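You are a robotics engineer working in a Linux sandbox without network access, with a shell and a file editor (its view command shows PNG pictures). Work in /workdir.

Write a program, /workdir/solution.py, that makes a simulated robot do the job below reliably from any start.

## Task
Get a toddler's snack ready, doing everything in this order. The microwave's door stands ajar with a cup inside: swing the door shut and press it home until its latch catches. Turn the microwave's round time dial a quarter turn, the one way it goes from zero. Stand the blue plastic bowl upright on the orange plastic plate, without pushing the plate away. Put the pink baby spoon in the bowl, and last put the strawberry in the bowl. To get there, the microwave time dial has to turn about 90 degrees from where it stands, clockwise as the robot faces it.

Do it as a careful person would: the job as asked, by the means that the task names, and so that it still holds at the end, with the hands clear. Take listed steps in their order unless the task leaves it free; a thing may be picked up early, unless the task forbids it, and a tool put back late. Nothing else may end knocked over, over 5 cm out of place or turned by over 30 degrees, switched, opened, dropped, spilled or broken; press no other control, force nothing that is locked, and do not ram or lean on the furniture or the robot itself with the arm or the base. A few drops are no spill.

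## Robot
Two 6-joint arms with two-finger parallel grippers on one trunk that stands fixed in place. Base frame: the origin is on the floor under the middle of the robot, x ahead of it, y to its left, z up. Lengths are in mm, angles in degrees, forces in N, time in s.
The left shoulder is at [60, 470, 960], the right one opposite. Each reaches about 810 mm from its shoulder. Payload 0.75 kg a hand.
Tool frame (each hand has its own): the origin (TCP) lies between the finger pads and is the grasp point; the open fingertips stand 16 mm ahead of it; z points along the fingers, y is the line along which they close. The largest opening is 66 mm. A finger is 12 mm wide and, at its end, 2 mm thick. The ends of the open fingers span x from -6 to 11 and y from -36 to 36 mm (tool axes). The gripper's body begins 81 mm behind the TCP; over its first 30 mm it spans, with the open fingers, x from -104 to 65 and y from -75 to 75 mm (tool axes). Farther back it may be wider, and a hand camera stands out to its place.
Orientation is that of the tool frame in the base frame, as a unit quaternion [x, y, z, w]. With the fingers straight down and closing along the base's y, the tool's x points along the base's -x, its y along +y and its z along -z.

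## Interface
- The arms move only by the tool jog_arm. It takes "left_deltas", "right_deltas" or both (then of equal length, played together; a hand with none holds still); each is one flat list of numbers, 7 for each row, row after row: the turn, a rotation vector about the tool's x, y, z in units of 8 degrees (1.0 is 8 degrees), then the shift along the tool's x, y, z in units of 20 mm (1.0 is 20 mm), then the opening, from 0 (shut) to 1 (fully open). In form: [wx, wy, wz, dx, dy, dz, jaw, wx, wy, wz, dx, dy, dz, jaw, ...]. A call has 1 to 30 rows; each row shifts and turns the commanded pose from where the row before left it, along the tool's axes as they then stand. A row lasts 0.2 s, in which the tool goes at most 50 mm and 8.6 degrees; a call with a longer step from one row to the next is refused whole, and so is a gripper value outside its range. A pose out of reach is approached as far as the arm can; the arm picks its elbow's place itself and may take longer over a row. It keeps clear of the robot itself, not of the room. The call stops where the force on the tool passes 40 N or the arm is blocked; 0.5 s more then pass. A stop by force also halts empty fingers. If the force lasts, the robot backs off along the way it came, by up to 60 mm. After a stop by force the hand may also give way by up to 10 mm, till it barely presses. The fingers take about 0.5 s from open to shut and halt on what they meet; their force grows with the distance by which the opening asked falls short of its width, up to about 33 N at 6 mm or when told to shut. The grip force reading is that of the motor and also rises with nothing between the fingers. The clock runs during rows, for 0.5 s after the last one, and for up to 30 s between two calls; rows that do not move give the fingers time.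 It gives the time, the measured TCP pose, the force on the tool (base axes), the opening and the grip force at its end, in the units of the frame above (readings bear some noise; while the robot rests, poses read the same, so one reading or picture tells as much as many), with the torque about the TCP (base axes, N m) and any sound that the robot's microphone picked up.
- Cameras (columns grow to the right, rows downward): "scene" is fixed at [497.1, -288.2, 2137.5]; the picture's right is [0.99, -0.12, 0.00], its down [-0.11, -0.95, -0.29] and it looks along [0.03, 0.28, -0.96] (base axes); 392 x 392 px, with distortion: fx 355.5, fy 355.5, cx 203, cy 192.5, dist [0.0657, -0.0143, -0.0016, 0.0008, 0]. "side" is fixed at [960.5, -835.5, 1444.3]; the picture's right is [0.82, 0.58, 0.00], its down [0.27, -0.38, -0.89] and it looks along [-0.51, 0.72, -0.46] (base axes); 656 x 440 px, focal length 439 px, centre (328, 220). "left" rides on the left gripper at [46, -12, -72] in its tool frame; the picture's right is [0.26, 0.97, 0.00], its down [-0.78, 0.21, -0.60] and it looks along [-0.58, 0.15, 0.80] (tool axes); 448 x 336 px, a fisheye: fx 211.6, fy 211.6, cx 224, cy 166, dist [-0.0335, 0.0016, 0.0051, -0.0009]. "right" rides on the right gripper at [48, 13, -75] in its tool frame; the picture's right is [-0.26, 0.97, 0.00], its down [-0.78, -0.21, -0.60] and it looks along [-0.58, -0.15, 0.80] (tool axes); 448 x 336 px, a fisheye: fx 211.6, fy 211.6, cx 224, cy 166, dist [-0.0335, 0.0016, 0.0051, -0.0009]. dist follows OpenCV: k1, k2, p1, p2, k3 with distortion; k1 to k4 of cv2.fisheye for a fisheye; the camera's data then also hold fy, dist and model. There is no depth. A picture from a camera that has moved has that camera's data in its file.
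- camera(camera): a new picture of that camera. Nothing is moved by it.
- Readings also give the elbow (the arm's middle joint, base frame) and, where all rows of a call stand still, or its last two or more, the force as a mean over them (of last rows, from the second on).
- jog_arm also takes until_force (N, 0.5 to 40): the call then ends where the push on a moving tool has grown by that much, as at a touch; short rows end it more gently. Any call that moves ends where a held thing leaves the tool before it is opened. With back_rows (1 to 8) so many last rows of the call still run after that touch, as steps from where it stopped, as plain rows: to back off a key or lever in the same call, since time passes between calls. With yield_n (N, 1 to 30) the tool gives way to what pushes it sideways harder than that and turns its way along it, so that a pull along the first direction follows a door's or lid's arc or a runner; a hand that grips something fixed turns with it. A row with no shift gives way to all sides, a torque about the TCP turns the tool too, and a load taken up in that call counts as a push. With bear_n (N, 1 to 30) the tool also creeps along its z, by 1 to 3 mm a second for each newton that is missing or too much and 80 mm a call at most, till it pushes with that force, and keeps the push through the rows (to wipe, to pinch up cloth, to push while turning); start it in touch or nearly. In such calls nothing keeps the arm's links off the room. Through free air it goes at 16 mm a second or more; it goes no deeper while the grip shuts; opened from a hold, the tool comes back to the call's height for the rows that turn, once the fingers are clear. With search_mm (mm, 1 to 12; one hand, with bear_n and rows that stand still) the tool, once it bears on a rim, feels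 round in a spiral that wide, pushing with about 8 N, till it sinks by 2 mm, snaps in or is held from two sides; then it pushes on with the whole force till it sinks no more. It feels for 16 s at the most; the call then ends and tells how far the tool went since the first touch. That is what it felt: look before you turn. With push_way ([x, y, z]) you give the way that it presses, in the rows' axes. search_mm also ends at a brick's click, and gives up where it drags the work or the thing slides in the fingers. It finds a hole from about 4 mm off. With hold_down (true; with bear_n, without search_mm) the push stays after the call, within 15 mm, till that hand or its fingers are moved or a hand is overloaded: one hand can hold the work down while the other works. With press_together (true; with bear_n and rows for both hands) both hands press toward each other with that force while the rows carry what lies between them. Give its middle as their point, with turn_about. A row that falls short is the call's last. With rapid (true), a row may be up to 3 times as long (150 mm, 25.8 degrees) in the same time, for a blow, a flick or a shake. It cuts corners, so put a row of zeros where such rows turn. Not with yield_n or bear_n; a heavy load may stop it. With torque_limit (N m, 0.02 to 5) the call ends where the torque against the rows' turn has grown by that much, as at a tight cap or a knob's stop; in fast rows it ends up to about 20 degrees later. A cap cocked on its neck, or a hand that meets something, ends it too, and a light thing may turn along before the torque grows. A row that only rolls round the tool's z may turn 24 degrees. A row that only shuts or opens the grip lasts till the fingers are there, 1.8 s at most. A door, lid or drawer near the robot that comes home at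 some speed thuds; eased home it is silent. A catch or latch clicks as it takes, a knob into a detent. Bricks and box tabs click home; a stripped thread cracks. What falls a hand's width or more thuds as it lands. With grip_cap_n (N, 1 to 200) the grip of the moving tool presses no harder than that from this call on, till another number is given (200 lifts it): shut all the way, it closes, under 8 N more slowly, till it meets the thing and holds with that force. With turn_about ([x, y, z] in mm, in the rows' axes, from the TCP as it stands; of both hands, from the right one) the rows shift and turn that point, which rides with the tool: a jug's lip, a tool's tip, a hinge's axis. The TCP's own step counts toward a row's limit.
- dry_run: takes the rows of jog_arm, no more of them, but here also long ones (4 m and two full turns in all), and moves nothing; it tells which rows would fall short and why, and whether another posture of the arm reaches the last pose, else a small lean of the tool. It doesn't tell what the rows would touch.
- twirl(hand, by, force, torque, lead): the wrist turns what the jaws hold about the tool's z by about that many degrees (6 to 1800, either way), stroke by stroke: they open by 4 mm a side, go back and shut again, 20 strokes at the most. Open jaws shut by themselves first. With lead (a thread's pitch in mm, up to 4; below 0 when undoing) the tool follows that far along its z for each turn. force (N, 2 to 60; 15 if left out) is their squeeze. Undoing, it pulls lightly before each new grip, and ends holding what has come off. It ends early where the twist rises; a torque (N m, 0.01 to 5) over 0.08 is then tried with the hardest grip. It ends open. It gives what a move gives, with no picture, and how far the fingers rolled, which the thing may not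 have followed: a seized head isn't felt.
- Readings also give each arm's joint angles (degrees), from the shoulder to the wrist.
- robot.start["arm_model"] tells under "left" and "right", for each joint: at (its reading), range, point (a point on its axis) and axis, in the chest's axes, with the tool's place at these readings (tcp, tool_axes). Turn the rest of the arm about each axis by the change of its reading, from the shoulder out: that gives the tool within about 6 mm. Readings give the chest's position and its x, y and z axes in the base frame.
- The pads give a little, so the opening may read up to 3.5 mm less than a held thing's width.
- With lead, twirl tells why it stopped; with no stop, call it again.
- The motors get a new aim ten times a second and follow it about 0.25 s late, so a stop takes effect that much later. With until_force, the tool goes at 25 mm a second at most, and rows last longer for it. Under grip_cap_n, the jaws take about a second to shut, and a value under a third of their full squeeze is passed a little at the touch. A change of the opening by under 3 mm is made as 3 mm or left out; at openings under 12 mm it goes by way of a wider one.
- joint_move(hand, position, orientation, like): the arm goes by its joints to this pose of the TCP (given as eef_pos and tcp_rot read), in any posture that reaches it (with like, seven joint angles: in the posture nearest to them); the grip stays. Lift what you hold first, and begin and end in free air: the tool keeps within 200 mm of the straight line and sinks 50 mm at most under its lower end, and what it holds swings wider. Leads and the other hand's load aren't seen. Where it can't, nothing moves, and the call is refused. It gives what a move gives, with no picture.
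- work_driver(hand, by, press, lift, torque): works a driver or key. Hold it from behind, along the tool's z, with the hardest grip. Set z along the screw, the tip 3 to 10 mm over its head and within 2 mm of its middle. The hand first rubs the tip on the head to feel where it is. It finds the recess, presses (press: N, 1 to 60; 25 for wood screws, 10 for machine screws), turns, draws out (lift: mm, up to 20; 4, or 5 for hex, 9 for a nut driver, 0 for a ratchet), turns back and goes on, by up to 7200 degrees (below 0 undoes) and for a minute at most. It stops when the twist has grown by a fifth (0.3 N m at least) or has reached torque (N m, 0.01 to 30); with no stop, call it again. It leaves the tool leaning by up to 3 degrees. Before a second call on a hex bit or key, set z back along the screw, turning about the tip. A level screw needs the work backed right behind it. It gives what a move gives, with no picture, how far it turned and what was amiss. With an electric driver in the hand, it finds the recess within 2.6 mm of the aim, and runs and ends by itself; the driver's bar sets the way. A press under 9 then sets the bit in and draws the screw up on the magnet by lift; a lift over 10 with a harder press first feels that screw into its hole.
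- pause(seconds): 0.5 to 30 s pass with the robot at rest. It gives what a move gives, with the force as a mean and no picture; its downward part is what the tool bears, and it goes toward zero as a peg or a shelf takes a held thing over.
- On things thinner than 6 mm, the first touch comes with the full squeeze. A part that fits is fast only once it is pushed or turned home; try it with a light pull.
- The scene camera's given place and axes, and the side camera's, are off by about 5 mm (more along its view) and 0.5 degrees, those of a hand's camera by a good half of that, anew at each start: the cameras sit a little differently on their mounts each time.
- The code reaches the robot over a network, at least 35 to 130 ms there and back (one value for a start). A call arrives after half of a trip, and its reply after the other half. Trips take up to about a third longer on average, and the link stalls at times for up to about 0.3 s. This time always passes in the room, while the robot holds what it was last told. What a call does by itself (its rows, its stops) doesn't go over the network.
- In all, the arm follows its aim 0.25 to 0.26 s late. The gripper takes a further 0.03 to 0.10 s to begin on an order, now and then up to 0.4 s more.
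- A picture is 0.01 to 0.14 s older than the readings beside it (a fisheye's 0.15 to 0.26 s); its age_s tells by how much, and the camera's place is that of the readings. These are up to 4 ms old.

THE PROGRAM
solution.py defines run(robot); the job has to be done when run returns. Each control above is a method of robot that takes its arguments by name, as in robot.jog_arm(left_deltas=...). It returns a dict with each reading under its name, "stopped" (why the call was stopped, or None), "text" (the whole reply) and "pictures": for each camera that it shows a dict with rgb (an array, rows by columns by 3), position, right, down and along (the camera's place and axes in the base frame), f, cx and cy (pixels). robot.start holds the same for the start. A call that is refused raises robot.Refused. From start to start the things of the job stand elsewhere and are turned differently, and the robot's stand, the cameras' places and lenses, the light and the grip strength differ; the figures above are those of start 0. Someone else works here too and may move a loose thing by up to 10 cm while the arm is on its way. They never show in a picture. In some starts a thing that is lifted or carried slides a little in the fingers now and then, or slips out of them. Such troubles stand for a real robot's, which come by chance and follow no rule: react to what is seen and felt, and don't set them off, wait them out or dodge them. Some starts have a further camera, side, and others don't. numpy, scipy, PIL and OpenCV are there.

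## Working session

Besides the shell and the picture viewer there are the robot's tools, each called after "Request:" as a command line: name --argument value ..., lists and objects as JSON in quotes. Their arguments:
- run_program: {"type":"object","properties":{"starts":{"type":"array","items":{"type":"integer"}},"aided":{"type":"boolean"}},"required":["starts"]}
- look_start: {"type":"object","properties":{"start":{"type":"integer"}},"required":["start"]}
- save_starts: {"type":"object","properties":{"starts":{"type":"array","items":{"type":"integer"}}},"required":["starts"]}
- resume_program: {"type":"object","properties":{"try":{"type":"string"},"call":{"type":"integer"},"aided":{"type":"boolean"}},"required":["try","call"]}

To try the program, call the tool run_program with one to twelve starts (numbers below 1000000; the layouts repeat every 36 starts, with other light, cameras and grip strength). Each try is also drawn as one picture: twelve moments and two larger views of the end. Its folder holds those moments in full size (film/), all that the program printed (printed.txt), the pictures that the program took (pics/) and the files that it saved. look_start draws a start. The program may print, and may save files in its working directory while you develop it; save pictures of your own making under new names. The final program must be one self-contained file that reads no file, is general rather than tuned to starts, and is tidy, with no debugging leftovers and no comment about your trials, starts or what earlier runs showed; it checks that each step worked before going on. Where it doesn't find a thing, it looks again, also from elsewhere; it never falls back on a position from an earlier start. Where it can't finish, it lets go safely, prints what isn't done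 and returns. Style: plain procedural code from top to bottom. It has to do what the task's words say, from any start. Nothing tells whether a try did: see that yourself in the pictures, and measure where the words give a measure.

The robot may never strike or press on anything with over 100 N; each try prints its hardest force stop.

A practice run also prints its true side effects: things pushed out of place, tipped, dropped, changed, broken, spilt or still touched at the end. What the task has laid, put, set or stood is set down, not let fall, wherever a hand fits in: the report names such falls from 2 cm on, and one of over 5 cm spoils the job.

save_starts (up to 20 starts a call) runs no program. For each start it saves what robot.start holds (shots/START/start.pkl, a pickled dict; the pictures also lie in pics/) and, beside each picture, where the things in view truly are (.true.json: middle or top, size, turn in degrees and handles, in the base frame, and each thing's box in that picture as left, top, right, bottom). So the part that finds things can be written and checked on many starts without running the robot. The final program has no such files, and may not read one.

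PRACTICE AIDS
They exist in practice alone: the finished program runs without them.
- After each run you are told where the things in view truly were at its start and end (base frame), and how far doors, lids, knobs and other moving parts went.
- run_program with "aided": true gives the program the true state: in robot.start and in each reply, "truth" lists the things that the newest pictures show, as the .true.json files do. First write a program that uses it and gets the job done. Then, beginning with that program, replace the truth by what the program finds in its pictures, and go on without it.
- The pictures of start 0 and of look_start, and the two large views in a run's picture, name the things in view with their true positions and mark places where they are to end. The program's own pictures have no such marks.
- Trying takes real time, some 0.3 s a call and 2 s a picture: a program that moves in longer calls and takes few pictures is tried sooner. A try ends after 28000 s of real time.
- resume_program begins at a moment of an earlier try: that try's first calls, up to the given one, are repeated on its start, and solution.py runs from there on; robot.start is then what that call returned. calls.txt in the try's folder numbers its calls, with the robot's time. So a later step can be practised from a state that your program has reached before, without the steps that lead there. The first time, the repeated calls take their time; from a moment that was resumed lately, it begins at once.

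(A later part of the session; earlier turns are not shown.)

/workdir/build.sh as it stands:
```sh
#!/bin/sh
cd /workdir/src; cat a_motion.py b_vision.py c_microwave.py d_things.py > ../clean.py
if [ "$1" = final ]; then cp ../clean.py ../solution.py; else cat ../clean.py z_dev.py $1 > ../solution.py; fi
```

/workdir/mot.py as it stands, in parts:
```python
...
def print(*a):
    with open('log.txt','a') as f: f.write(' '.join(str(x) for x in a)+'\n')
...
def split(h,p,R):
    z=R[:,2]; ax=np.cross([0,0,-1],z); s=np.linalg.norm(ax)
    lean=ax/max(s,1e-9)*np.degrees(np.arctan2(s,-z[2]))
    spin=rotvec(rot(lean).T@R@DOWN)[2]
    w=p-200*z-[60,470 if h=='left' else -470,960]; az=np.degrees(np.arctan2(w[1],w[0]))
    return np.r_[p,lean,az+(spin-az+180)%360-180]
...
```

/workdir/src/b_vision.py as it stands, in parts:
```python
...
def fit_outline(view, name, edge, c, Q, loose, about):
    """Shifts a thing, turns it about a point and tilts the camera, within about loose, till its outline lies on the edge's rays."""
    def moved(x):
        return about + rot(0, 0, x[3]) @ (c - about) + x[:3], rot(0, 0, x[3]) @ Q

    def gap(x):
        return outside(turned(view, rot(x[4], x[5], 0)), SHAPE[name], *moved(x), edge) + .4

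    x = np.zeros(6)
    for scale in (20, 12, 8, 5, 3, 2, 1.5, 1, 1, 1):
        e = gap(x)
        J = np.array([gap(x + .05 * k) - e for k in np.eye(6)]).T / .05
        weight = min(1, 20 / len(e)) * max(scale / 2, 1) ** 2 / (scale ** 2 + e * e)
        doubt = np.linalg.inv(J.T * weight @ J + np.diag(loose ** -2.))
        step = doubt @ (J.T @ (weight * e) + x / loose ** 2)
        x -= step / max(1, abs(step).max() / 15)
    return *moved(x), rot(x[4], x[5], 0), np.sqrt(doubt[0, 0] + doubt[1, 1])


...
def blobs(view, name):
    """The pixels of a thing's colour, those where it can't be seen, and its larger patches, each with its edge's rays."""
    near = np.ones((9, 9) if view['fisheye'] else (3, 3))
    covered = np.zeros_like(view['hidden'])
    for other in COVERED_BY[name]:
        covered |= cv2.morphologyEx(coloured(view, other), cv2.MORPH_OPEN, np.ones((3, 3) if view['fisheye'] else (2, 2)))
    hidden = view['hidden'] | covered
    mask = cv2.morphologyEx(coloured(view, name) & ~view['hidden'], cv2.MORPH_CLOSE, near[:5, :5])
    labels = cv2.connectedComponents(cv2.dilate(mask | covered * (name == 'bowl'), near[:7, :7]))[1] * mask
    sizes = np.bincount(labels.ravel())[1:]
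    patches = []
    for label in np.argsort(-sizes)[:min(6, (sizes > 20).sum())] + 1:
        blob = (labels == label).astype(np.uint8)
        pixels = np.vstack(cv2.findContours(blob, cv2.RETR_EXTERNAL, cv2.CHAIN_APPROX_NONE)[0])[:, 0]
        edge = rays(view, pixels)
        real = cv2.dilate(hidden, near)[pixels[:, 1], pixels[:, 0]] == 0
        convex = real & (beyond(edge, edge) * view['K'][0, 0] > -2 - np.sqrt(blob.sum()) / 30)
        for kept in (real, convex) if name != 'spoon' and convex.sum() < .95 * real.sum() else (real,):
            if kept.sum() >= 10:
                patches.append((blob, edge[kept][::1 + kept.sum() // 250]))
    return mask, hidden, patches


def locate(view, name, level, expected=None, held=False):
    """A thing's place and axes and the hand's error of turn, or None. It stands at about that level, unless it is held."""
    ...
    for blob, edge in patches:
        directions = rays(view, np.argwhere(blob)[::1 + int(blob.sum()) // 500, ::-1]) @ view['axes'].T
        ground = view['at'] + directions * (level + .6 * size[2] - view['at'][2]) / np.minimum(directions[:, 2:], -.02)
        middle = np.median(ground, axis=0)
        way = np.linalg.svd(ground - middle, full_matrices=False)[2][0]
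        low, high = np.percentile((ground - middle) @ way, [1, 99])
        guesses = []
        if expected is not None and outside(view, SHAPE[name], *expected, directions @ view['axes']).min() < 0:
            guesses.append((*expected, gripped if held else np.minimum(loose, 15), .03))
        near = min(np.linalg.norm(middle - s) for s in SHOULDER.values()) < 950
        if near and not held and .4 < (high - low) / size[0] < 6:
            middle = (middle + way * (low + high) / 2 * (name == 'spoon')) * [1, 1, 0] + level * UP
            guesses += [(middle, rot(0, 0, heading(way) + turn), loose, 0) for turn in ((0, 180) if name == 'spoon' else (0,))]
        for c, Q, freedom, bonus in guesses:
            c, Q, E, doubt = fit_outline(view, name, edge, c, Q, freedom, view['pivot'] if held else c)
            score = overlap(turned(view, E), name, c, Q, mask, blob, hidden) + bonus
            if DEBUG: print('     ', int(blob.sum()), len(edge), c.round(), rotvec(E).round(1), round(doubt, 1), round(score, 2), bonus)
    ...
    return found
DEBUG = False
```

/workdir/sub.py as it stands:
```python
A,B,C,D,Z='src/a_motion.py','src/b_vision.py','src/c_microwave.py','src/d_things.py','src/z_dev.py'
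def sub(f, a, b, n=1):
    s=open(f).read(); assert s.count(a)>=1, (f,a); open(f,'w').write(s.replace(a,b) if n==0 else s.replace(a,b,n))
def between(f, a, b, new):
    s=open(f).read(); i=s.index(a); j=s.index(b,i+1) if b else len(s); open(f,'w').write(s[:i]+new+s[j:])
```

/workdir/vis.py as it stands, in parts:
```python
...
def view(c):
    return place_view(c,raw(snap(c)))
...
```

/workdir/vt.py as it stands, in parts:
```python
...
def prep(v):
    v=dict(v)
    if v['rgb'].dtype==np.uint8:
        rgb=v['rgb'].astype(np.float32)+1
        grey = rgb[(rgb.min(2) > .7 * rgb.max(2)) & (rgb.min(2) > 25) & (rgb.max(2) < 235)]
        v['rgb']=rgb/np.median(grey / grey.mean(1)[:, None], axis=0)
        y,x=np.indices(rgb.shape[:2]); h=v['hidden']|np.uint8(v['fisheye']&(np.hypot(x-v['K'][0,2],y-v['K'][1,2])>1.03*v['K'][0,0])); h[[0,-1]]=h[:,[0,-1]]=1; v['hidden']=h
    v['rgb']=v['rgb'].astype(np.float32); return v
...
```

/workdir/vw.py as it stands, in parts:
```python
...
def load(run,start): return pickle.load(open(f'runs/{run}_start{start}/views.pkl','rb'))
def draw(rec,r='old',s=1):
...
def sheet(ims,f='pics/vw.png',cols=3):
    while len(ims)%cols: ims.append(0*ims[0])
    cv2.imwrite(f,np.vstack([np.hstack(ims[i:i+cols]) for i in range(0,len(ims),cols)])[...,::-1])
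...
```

```bash
cd /workdir; cat > t21.py <<'E'
from vt import *
ims=[]
for a in sys.argv[2:]:
    run,start,calls=a.split(':')
    for rec in load(run,start):
        if str(rec[-1]) in calls.split(',') and rec[1]==sys.argv[1]: ims.append(draw((prep(rec[0]),*rec[1:])))
sheet(ims)
E
python t21.py plate 010:0:96,562,565,568,609,612 010:1:127,130 010:29:205
```

```text
(no output)
```

View /workdir/pics/vw.png

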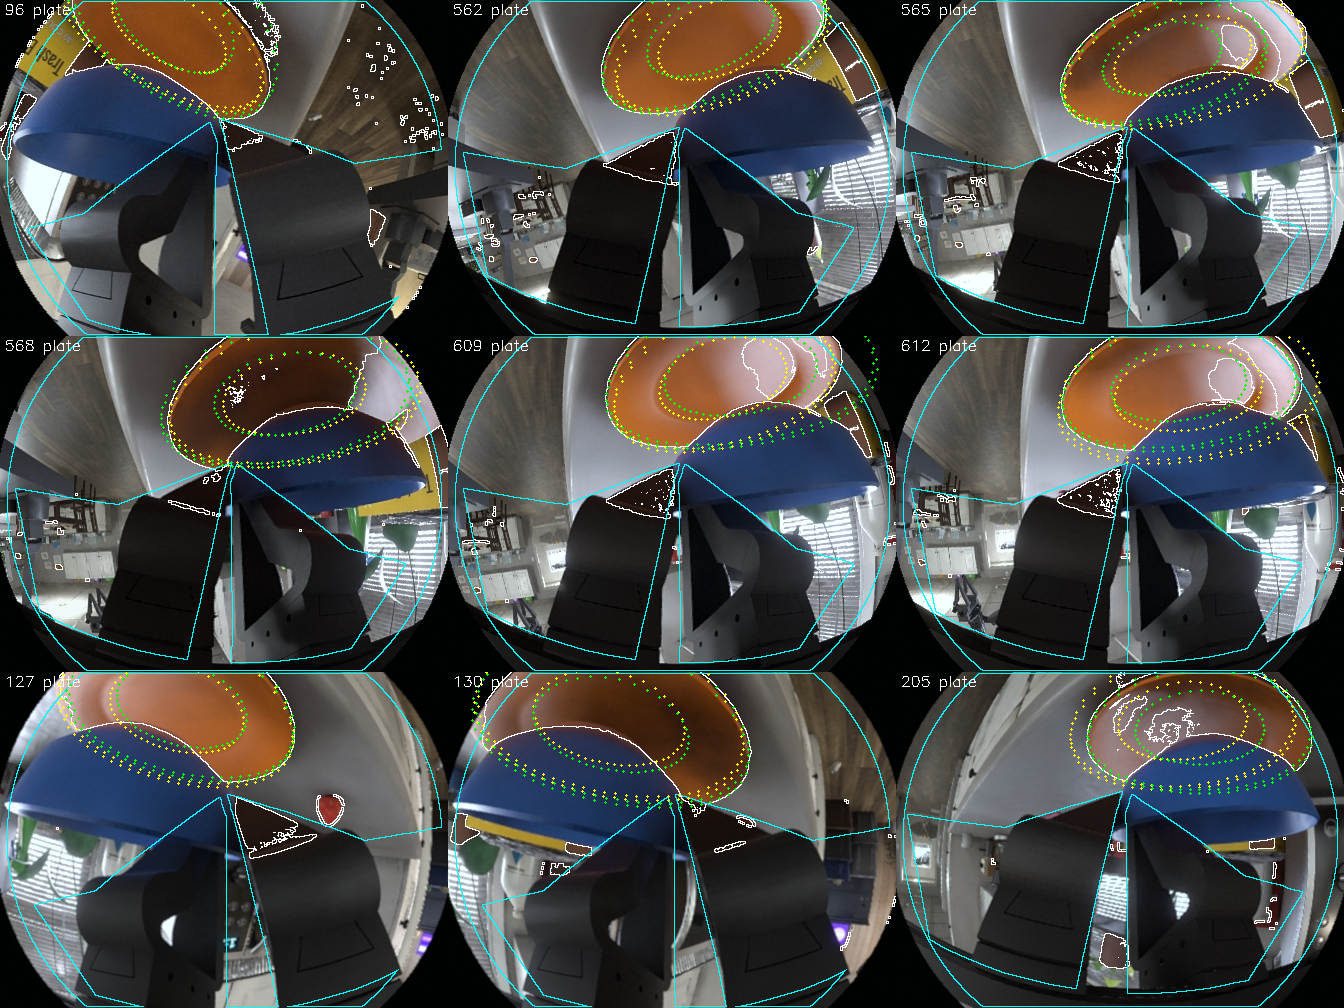

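```bash
cd /workdir; cat > t15.py <<'E'
from vt import *
ims=[]
for run,st,call,y in (('010','0',565,45),('010','0',568,45),('010','0',612,55),('010','0',96,30),('010','1',130,40),('010','29',205,40)):
  for rec in load(run,st):
    if rec[-1]==call and rec[1]=='plate':
        v=prep(rec[0]); rgb=cv2.GaussianBlur(v['rgb'],(3,3),.6)
        hsv=cv2.cvtColor(rgb,cv2.COLOR_RGB2HSV)
        xs=range(330,436,7) if call in(565,568,612) else range(240,300,4) if call==96 else range(20,100,6) if call==130 else range(175,300,8)
        print(call,' '.join(f'{x}:{int(hsv[y,x,0])}/{hsv[y,x,1]*100:.0f}/{int(hsv[y,x,2])}' for x in xs))
        im=np.clip(v['rgb'],0,255).astype(np.uint8)[:150]; x0=max(min(xs[0]-70,448-224),0)
        ims.append(cv2.resize(im[:,x0:x0+224],None,fx=2,fy=2))
sheet(ims,'pics/a.png')
E
python t15.py
```

```text
565 330:351/13/169 337:342/12/180 344:336/10/187 351:339/11/193 358:348/12/194 365:15/44/150 372:9/27/171 379:355/14/187 386:339/10/206 393:325/9/213 400:312/7/222 407:5/18/160 414:31/18/76 421:27/15/1 428:254/18/1 435:91/10/1
568 330:19/72/48 337:19/65/52 344:22/65/52 351:19/54/57 358:344/11/93 365:307/7/119 372:279/6/155 379:273/6/180 386:255/7/201 393:264/7/198 400:278/7/192 407:272/7/194 414:277/7/184 421:312/11/3 428:108/6/1 435:272/9/1
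612 330:341/12/198 337:338/12/200 344:336/10/209 351:339/12/210 358:16/45/167 365:15/43/176 372:5/23/191 379:352/15/205 386:341/11/219 393:337/11/221 400:5/22/187 407:29/12/77 414:31/12/73 421:34/10/73 428:44/7/1 435:186/9/1
96 240:26/86/133 244:25/79/148 248:21/67/49 252:21/33/42 256:17/31/49 260:20/31/53 264:19/28/55 268:18/26/56 272:19/23/61 276:17/24/62 280:15/19/64 284:20/17/67 288:17/17/70 292:24/14/76 296:15/9/80
130 20:89/25/1 26:312/12/1 32:356/10/116 38:8/17/157 44:10/22/147 50:13/30/134 56:17/40/122 62:17/46/116 68:19/49/112 74:14/32/133 80:13/29/134 86:13/32/128 92:15/36/121 98:16/41/116
205 175:228/7/101 183:238/4/85 191:344/5/70 199:12/20/60 207:15/41/128 215:0/18/140 223:351/14/133 231:348/14/130 239:356/16/121 247:7/24/113 255:2/20/113 263:357/16/114 271:347/13/117 279:347/13/118 287:349/15/114 295:351/15/111
```

View /workdir/pics/a.png

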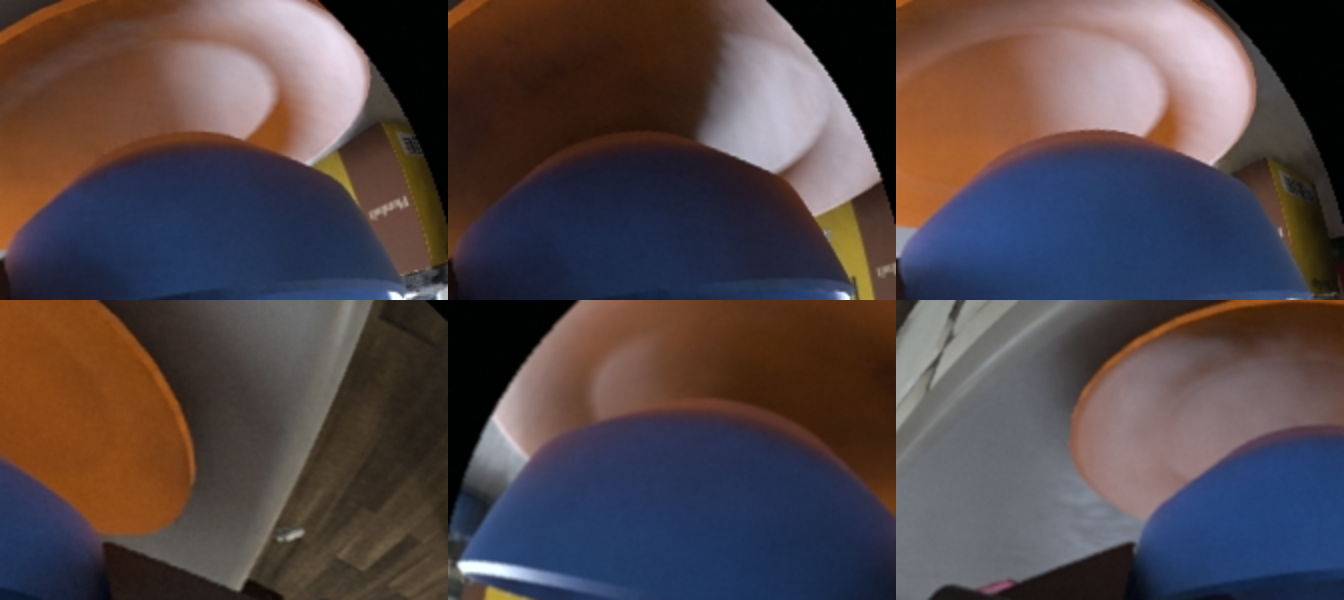

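```bash
cd /workdir; cat > t22.py <<'E'
"""plate looks with the bowl in hand, against the truth in the hand's frame"""
from vt import *
rng=np.random.default_rng(0)
def cases():
    out=[]
    for f in sorted(glob.glob('runs/0*/views.pkl')):
        if f[5:8]<'008': continue
        V=pickle.load(open(f,'rb')); last=None; n=0
        for rec in V:
            if rec[4] and rec[1]=='bowl' and rec[5] and rec[6]: last=rec
            if rec[1]=='plate' and rec[0]['fisheye'] and rec[5] and last and rec[-1]-last[-1]<=1 and rec[5]['centre'][2]<928:
                e=last[6][0]+last[6][1][:,2]*23-last[5]['centre']
                n+=1
                if np.linalg.norm(e)<22 and not ('010_start0' in f and 100<rec[-1]<400): out.append((f[5:].split('/')[0],rec,np.array([*rec[5]['centre'][:2],915])+e))
    return out
def run(a):
    tag,rec,true=a; v=prep(rec[0]); E=[]; rng=np.random.default_rng(rec[-1])
    for k in range(4):
        exp=true+rng.normal(0,1,3)*[7,7,4]
        r=locate(v,'plate',exp[2],(exp,np.eye(3)))
        E.append(r[0]-true if r else np.full(3,99))
    return tag,rec[-1],np.array(E)
if __name__=='__main__':
    R=Pool(2).map(run,cases()); E=np.vstack([r[2] for r in R])
    print(len(R),'xy',np.percentile(np.hypot(*E[:,:2].T),[50,75,90,100]),'z',np.percentile(abs(E[:,2]),[50,75,90,100]))
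    for r in R:
        if np.hypot(*r[2][:,:2].T).max()>11: print(r[0],r[1],*r[2])
E
python t22.py
```

```text
51 xy [ 6.  9. 14. 29.] z [ 4.  5.  8. 31.]
009_start0 170 [-5.  8. -1.] [-5. 10. -0.] [-5.  9. -1.] [-5. 10.  1.]
009_start0 196 [-8.  9.  2.] [-7.  5. -2.] [-7.  4. -3.] [-7.  7. -0.]
009_start0 289 [-0. 14.  1.] [ 2.  6. -9.] [ 2.  8. -7.] [-0. 14.  1.]
009_start29 242 [-8.  9.  8.] [-8.  9.  7.] [-7. 10.  7.] [-7.  9.  6.]
009_start29 249 [-9.  8. 11.] [-9.  7. 11.] [-9.  7. 12.] [-9.  7. 13.]
010_start0 96 [-11. -22.   5.] [-10. -26.   9.] [-11. -22.   5.] [-11. -24.   7.]
010_start0 405 [ -9. -21.   4.] [ -9. -23.   6.] [ -9. -25.   9.] [ -9. -23.   6.]
010_start0 458 [ -8. -28.   6.] [ -8. -24.   2.] [ -8. -23.   1.] [ -8. -26.   5.]
010_start0 565 [ -3. -22. -21.] [ -3. -22. -21.] [ -3. -23. -22.] [ -3. -22. -21.]
010_start0 568 [  4. -28. -31.] [  2. -15. -18.] [  3. -21. -23.] [ 0. -0. -7.]
010_start0 609 [-8. 11. 17.] [-8. 11. 16.] [-8.  8. 15.] [-8.  9. 16.]
```

```bash
cd /workdir; cp src/b_vision.py /tmp/b0.py; python - <<'E'
from sub import *
sub(B,"""    hidden = view['hidden'] | covered
""","""    hidden = view['hidden'] | covered
    smooth = np.log(cv2.GaussianBlur(view['rgb'], (5, 5), 1) + 25)
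    sharp = cv2.morphologyEx(smooth, cv2.MORPH_GRADIENT, np.ones((3, 3))).max(2) > SH
""")
sub(B,"real = cv2.dilate(hidden, near)[pixels[:, 1], pixels[:, 0]] == 0","real = (sharp > cv2.dilate(hidden, near))[pixels[:, 1], pixels[:, 0]]")
sub(B,"DEBUG = False","import os\nDEBUG = False\nSH, PTS, LZ, LXY, LEAST = [float(x) for x in os.environ.get('P', '.12 20 8 15 .15').split()]\nCOLOUR['plate'] = (31, 5, 9, LEAST)")
sub(B,"min(1, 20 / len(e))","min(1, PTS / len(e))")
sub(B,"np.minimum(loose, 15), .03","np.minimum(loose, [LXY, LXY, LZ, 15, 3, 3]), .03")
E
./build.sh; for p in "0 20 8 15 .15" ".1 20 8 15 .15" ".15 20 8 15 .15" ".15 20 8 15 .09" ".15 8 4 10 .15" ".15 8 4 10 .09" ".2 8 4 10 .09" ".15 4 4 10 .09"; do echo "$p: $(P="$p" python t22.py | head -1)"; done
```

```text
0 20 8 15 .15: 51 xy [ 6.  9. 14. 29.] z [ 4.  5.  8. 31.]
.1 20 8 15 .15: 51 xy [ 6.  7.  9. 19.] z [ 4.  5.  7. 21.]
.15 20 8 15 .15: 51 xy [ 6.  7.  9. 16.] z [ 4.  6.  7. 13.]
.15 20 8 15 .09: 51 xy [ 5.  7.  9. 12.] z [ 4.  6.  7. 13.]
.15 8 4 10 .15: 51 xy [ 7.  9. 11. 16.] z [2. 4. 6. 9.]
.15 8 4 10 .09: 51 xy [ 7.  9. 11. 16.] z [3. 4. 6. 9.]
.2 8 4 10 .09: 51 xy [ 7.  9. 12. 16.] z [3. 4. 6. 9.]
.15 4 4 10 .09: 51 xy [ 8. 10. 12. 17.] z [2. 4. 6. 9.]
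```

```bash
cd /workdir; ls; wc -l src/*; cat build.sh; cat src/a_motion.py
```

```text
build.sh
clean.py
dev.py
e1.py
e2.py
e3.py
exp.py
lg.sh
mont.py
mot.py
obj.py
p1.py
pics
pp.pkl
runs
sheet.py
shots
solution.py
src
start0
sub.py
t1.py
t10.py
t11.py
t12.py
t13.py
t14.py
t15.py
t16.py
t17.py
t18.py
t19.py
t2.py
t20.py
t21.py
t22.py
t3.py
t4.py
t5.py
t6.py
t7.py
t8.py
t9.py
tab.py
vis.py
vt.pkl
vt.py
vw.py
  226 src/a_motion.py
  320 src/b_vision.py
  106 src/c_microwave.py
  431 src/d_things.py
   62 src/z_dev.py
 1145 total
#!/bin/sh
cd /workdir/src; cat a_motion.py b_vision.py c_microwave.py d_things.py > ../clean.py
if [ "$1" = final ]; then cp ../clean.py ../solution.py; else cat ../clean.py z_dev.py $1 > ../solution.py; fi
"""Gets a toddler's snack ready: shuts the microwave, turns its dial, then sets out bowl, spoon and strawberry.

The arms' readings are only roughly true, so each target is measured with the camera of the hand that goes for it.
Lengths are in mm and angles in degrees.
"""
import re

import cv2
import numpy as np
from scipy.ndimage import gaussian_filter, map_coordinates
from scipy.optimize import least_squares, minimize
from scipy.spatial.transform import Rotation

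HANDS = ('left', 'right')
SHOULDER = {'left': np.array([60., 470, 960]), 'right': np.array([60., -470, 960])}
ARM, HAND = 606, 200                    # shoulder to wrist with a straight elbow; wrist to TCP
STRETCH = 586                           # beyond this the elbow's friction reads like a collision
TIP = np.array([4., 0, 16])             # the middle of the fingertips, in the tool frame
OPEN = 66
UP = np.array([0., 0, 1])
DOWN = np.diag([-1., 1, -1])

state = {}      # the robot, its last reading, and what is known of its hands
place = {}      # where each thing was last seen: the middle of its foot, and its axes


# ---------------------------------------------------------------- moving

def rot(x, y=None, z=None):
    return Rotation.from_rotvec(np.array(x if y is None else (x, y, z), float), degrees=True).as_matrix()


def rotvec(R):
    return Rotation.from_matrix(R).as_rotvec(degrees=True)


def unit(v):
    return v / (np.linalg.norm(v, axis=-1, keepdims=True) + 1e-9)


def heading(v):
    return np.degrees(np.arctan2(v[..., 1], v[..., 0]))


def leaning(tilt, toward):
    """Tool axes that lean from straight down toward a heading, with the camera on the low side."""
    return rot(0, 0, toward) @ rot(0, 180 - tilt, 0)


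def pose(hand):
    """The fingertips' place and the tool's axes, as read."""
    R = Rotation.from_quat(state['reading'][hand + '_tcp_rot']).as_matrix()
    return state['reading'][hand + '_eef_pos'] + R @ TIP, R


def width(hand):
    return state['reading'][hand + '_width']


def wrist(hand, p, R):
    return p - R @ (TIP + HAND * UP) - SHOULDER[hand]


def arm_angles(hand, p, R):
    """The upper arm's rise and the elbow's bend at a pose."""
    w = wrist(hand, p, R)
    length = np.linalg.norm(w, axis=-1)
    half = np.arccos(np.minimum(length / ARM, 1))
    return np.degrees([np.arcsin(w[..., 2] / length) + half, 2 * half])


def in_reach(hand, p, R):
    """The place p, drawn back toward the shoulder if the arm is too short for it."""
    w = wrist(hand, p, R)
    excess = np.hypot(*w[:2]) - np.sqrt(STRETCH ** 2 - w[2] ** 2)
    return p - max(excess, 0) * unit(w * [1, 1, 0])


def lean_and_spin(hand, p, R):
    """A pose as numbers that blend without winding the wrist up: place, lean from straight down, spin."""
    axis = np.cross(-UP, R[:, 2])
    lean = unit(axis) * np.degrees(np.arctan2(np.linalg.norm(axis), -R[2, 2]))
    ahead = heading(wrist(hand, p, R))
    return np.r_[p, lean, ahead + (rotvec(rot(lean).T @ R @ DOWN)[2] - ahead + 180) % 360 - 180]


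def blended(numbers):
    return numbers[:3], rot(numbers[3:6]) @ rot(0, 0, numbers[6]) @ DOWN


def lead(hand, p, R, angles):
    """A pose with shoulder and elbow turned further by these angles."""
    w = wrist(hand, p, R)
    axis = unit(np.cross(w, UP))
    elbow = SHOULDER[hand] + rot(axis * arm_angles(hand, p, R)[1] / 2) @ unit(w) * ARM / 2
    for joint, by in ((elbow, -angles[1]), (SHOULDER[hand], angles[0])):
        p, R = joint + rot(axis * by) @ (p - joint), rot(axis * by) @ R
    return p, R


def play(hand, p, R):
    """By how much the commands of shoulder and elbow exceed their readings: turning back, and turning on."""
    out = np.hypot(*wrist(hand, p, R)[:2])
    return np.array([[-1.05 + .0023 * out, -.55], [-.35 + .0054 * out, .2]]) + state['bias'][hand]


def reset_command(hand):
    """At the start and after a stop, the arm is told to stay where it is."""
    state['bias'][hand] = np.zeros(2)
    state['command'][hand] = lead(hand, *pose(hand), play(hand, *pose(hand)).mean(0))


def jog(hand, aims, **options):
    """Commands one place, axes and opening after the other, and tells whether the hand got through them."""
    p, Q = state['command'][hand]
    tcp, rows = p - Q @ TIP, []
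    for p, R, opening in aims:
        turn, shift = rotvec(Q.T @ R), p - R @ TIP - tcp
        parts = 1 + int(max(np.linalg.norm(turn) / 8.4, np.linalg.norm(shift) / 48))
        for _ in range(parts):
            rows.append([*turn / parts / 8, *Q.T @ shift / parts / 20, opening / OPEN])
            tcp, Q = tcp + shift / parts, Q @ rot(turn / parts)
    state['command'][hand] = tcp + Q @ TIP, Q
    for i in range(0, len(rows), 30):
        state['reading'] = state['robot'].jog_arm(**{hand + '_deltas': np.ravel(rows[i:i + 30]).tolist()}, **options)
        state['clicked'] |= 'click' in state['reading']['text']
        if state['reading']['stopped']:
            reset_command(hand)
            return False
    return True


def move(hand, p, R=None, jaw=None, step=35, turn=6):
    """Takes the fingertips straight to p. The command leads shoulder and elbow by what their friction takes."""
    here, command = pose(hand), state['command'][hand]
    R = here[1] if R is None else R
    p = in_reach(hand, np.array(p, float), R)
    if jaw is not None:
        state['jaw'][hand] = jaw
    start = angles = arm_angles(hand, *here)
    lag = arm_angles(hand, *command) - start
    q, Q = lead(hand, *here, lag)
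    offset, twist = command[0] - q, command[1] @ Q.T
    pressing = np.clip(lag - play(hand, *here), [[-3], [0]], [[0], [3]])

    a, b = lean_and_spin(hand, *here), lean_and_spin(hand, p, R)
    count = 1 + int(max(np.linalg.norm(p - here[0]) / step, (np.linalg.norm((b - a)[3:6]) + abs(b[6] - a[6])) / turn))
    aims, sense = [], np.zeros(2)
    for blend in np.linspace(a, b, count + 1)[1:]:
        q, Q = blended(blend)
        change = arm_angles(hand, q, Q) - angles
        turning = abs(change) > .08
        angles, sense = angles + turning * change, np.where(turning, np.sign(change), sense)
        back, on = play(hand, q, Q) + pressing
        lag = np.where(turning, np.where(sense > 0, on, back), lag)
        q, Q = lead(hand, q, Q, lag)
        aims.append((q + offset, twist @ Q, state['jaw'][hand]))
    if not jog(hand, aims + aims[-1:]):
        return False

    angles = arm_angles(hand, *pose(hand))
    back, on = play(hand, *pose(hand))
    unforeseen = arm_angles(hand, *state['command'][hand]) - angles - np.where(sense > 0, on, back)
    state['bias'][hand] += unforeseen * (sense * (angles - start) > .15)
    return True


def reach(hand, p, R=None, jaw=None, step=35, within=1.5):
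    """Moves, and then makes up for what the soft joints fell short by."""
    R = pose(hand)[1] if R is None else R
    for _ in range(4):
        if not move(hand, p, R, jaw, step):
            return False
        if np.linalg.norm(pose(hand)[0] - in_reach(hand, p, R)) < within:
            break
    return True


def creep(hand, p, R=None, step=6, feel=np.inf):
    """Keeps close to the straight line to p by going in short moves. It ends early where the tool stays behind,
    or where the push on it grows by more than feel."""
    p0, R0 = pose(hand)
    way, pushes = unit(p - p0), []
    for q in np.linspace(p0, p, 2 + int(np.linalg.norm(p - p0) / step))[1:]:
        if not move(hand, q, R0 if R is None else R, step=4) or (q - pose(hand)[0]) @ way > step + 2:
            return False
        pushes.append(-way @ state['reading'][hand + '_contact_force'])
        if len(pushes) > 2 and pushes[-1] > max(pushes[:2]) + feel:
            return False
    return True


def touch_down(hand, depth):
    """Lowers the tool until it no longer follows, by that depth at the most, and then eases off."""
    p, R = pose(hand)
    held_up = 0
    while held_up < 2 and pose(hand)[0][2] > p[2] - depth:
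        before = pose(hand)[0][2]
        if not move(hand, [p[0], p[1], before - 3], R):
            return
        held_up = held_up + 1 if pose(hand)[0][2] > before - 1.2 else 0
    p, R = state['command'][hand]
    jog(hand, [(p + 3 * held_up * UP, R, state['jaw'][hand])])


def set_jaw(hand, opening, rows=3, **options):
    openings = np.linspace(min(width(hand), OPEN), opening, rows + 1)[1:].clip(0)
    state['jaw'][hand] = opening
    return jog(hand, [(*state['command'][hand], o) for o in [*openings, opening, opening]], **options)


def travel(hand, p, R, jaw=None):
    """Takes an empty hand to a pose by way of free air, above everything on the counter."""
    here = pose(hand)[0]
    safe = state['counter'] + 130
    if here[2] < safe - 25:
        move(hand, [here[0], here[1], safe])
    if p[2] < safe - 25:
        move(hand, [p[0], p[1], safe], R, jaw)
    return reach(hand, p, R, jaw, within=6)


def park(hand):
    p = SHOULDER[hand] + [215, 0, 185]
    if np.linalg.norm(pose(hand)[0] - p) > 60:
        travel(hand, p, DOWN, OPEN)
```

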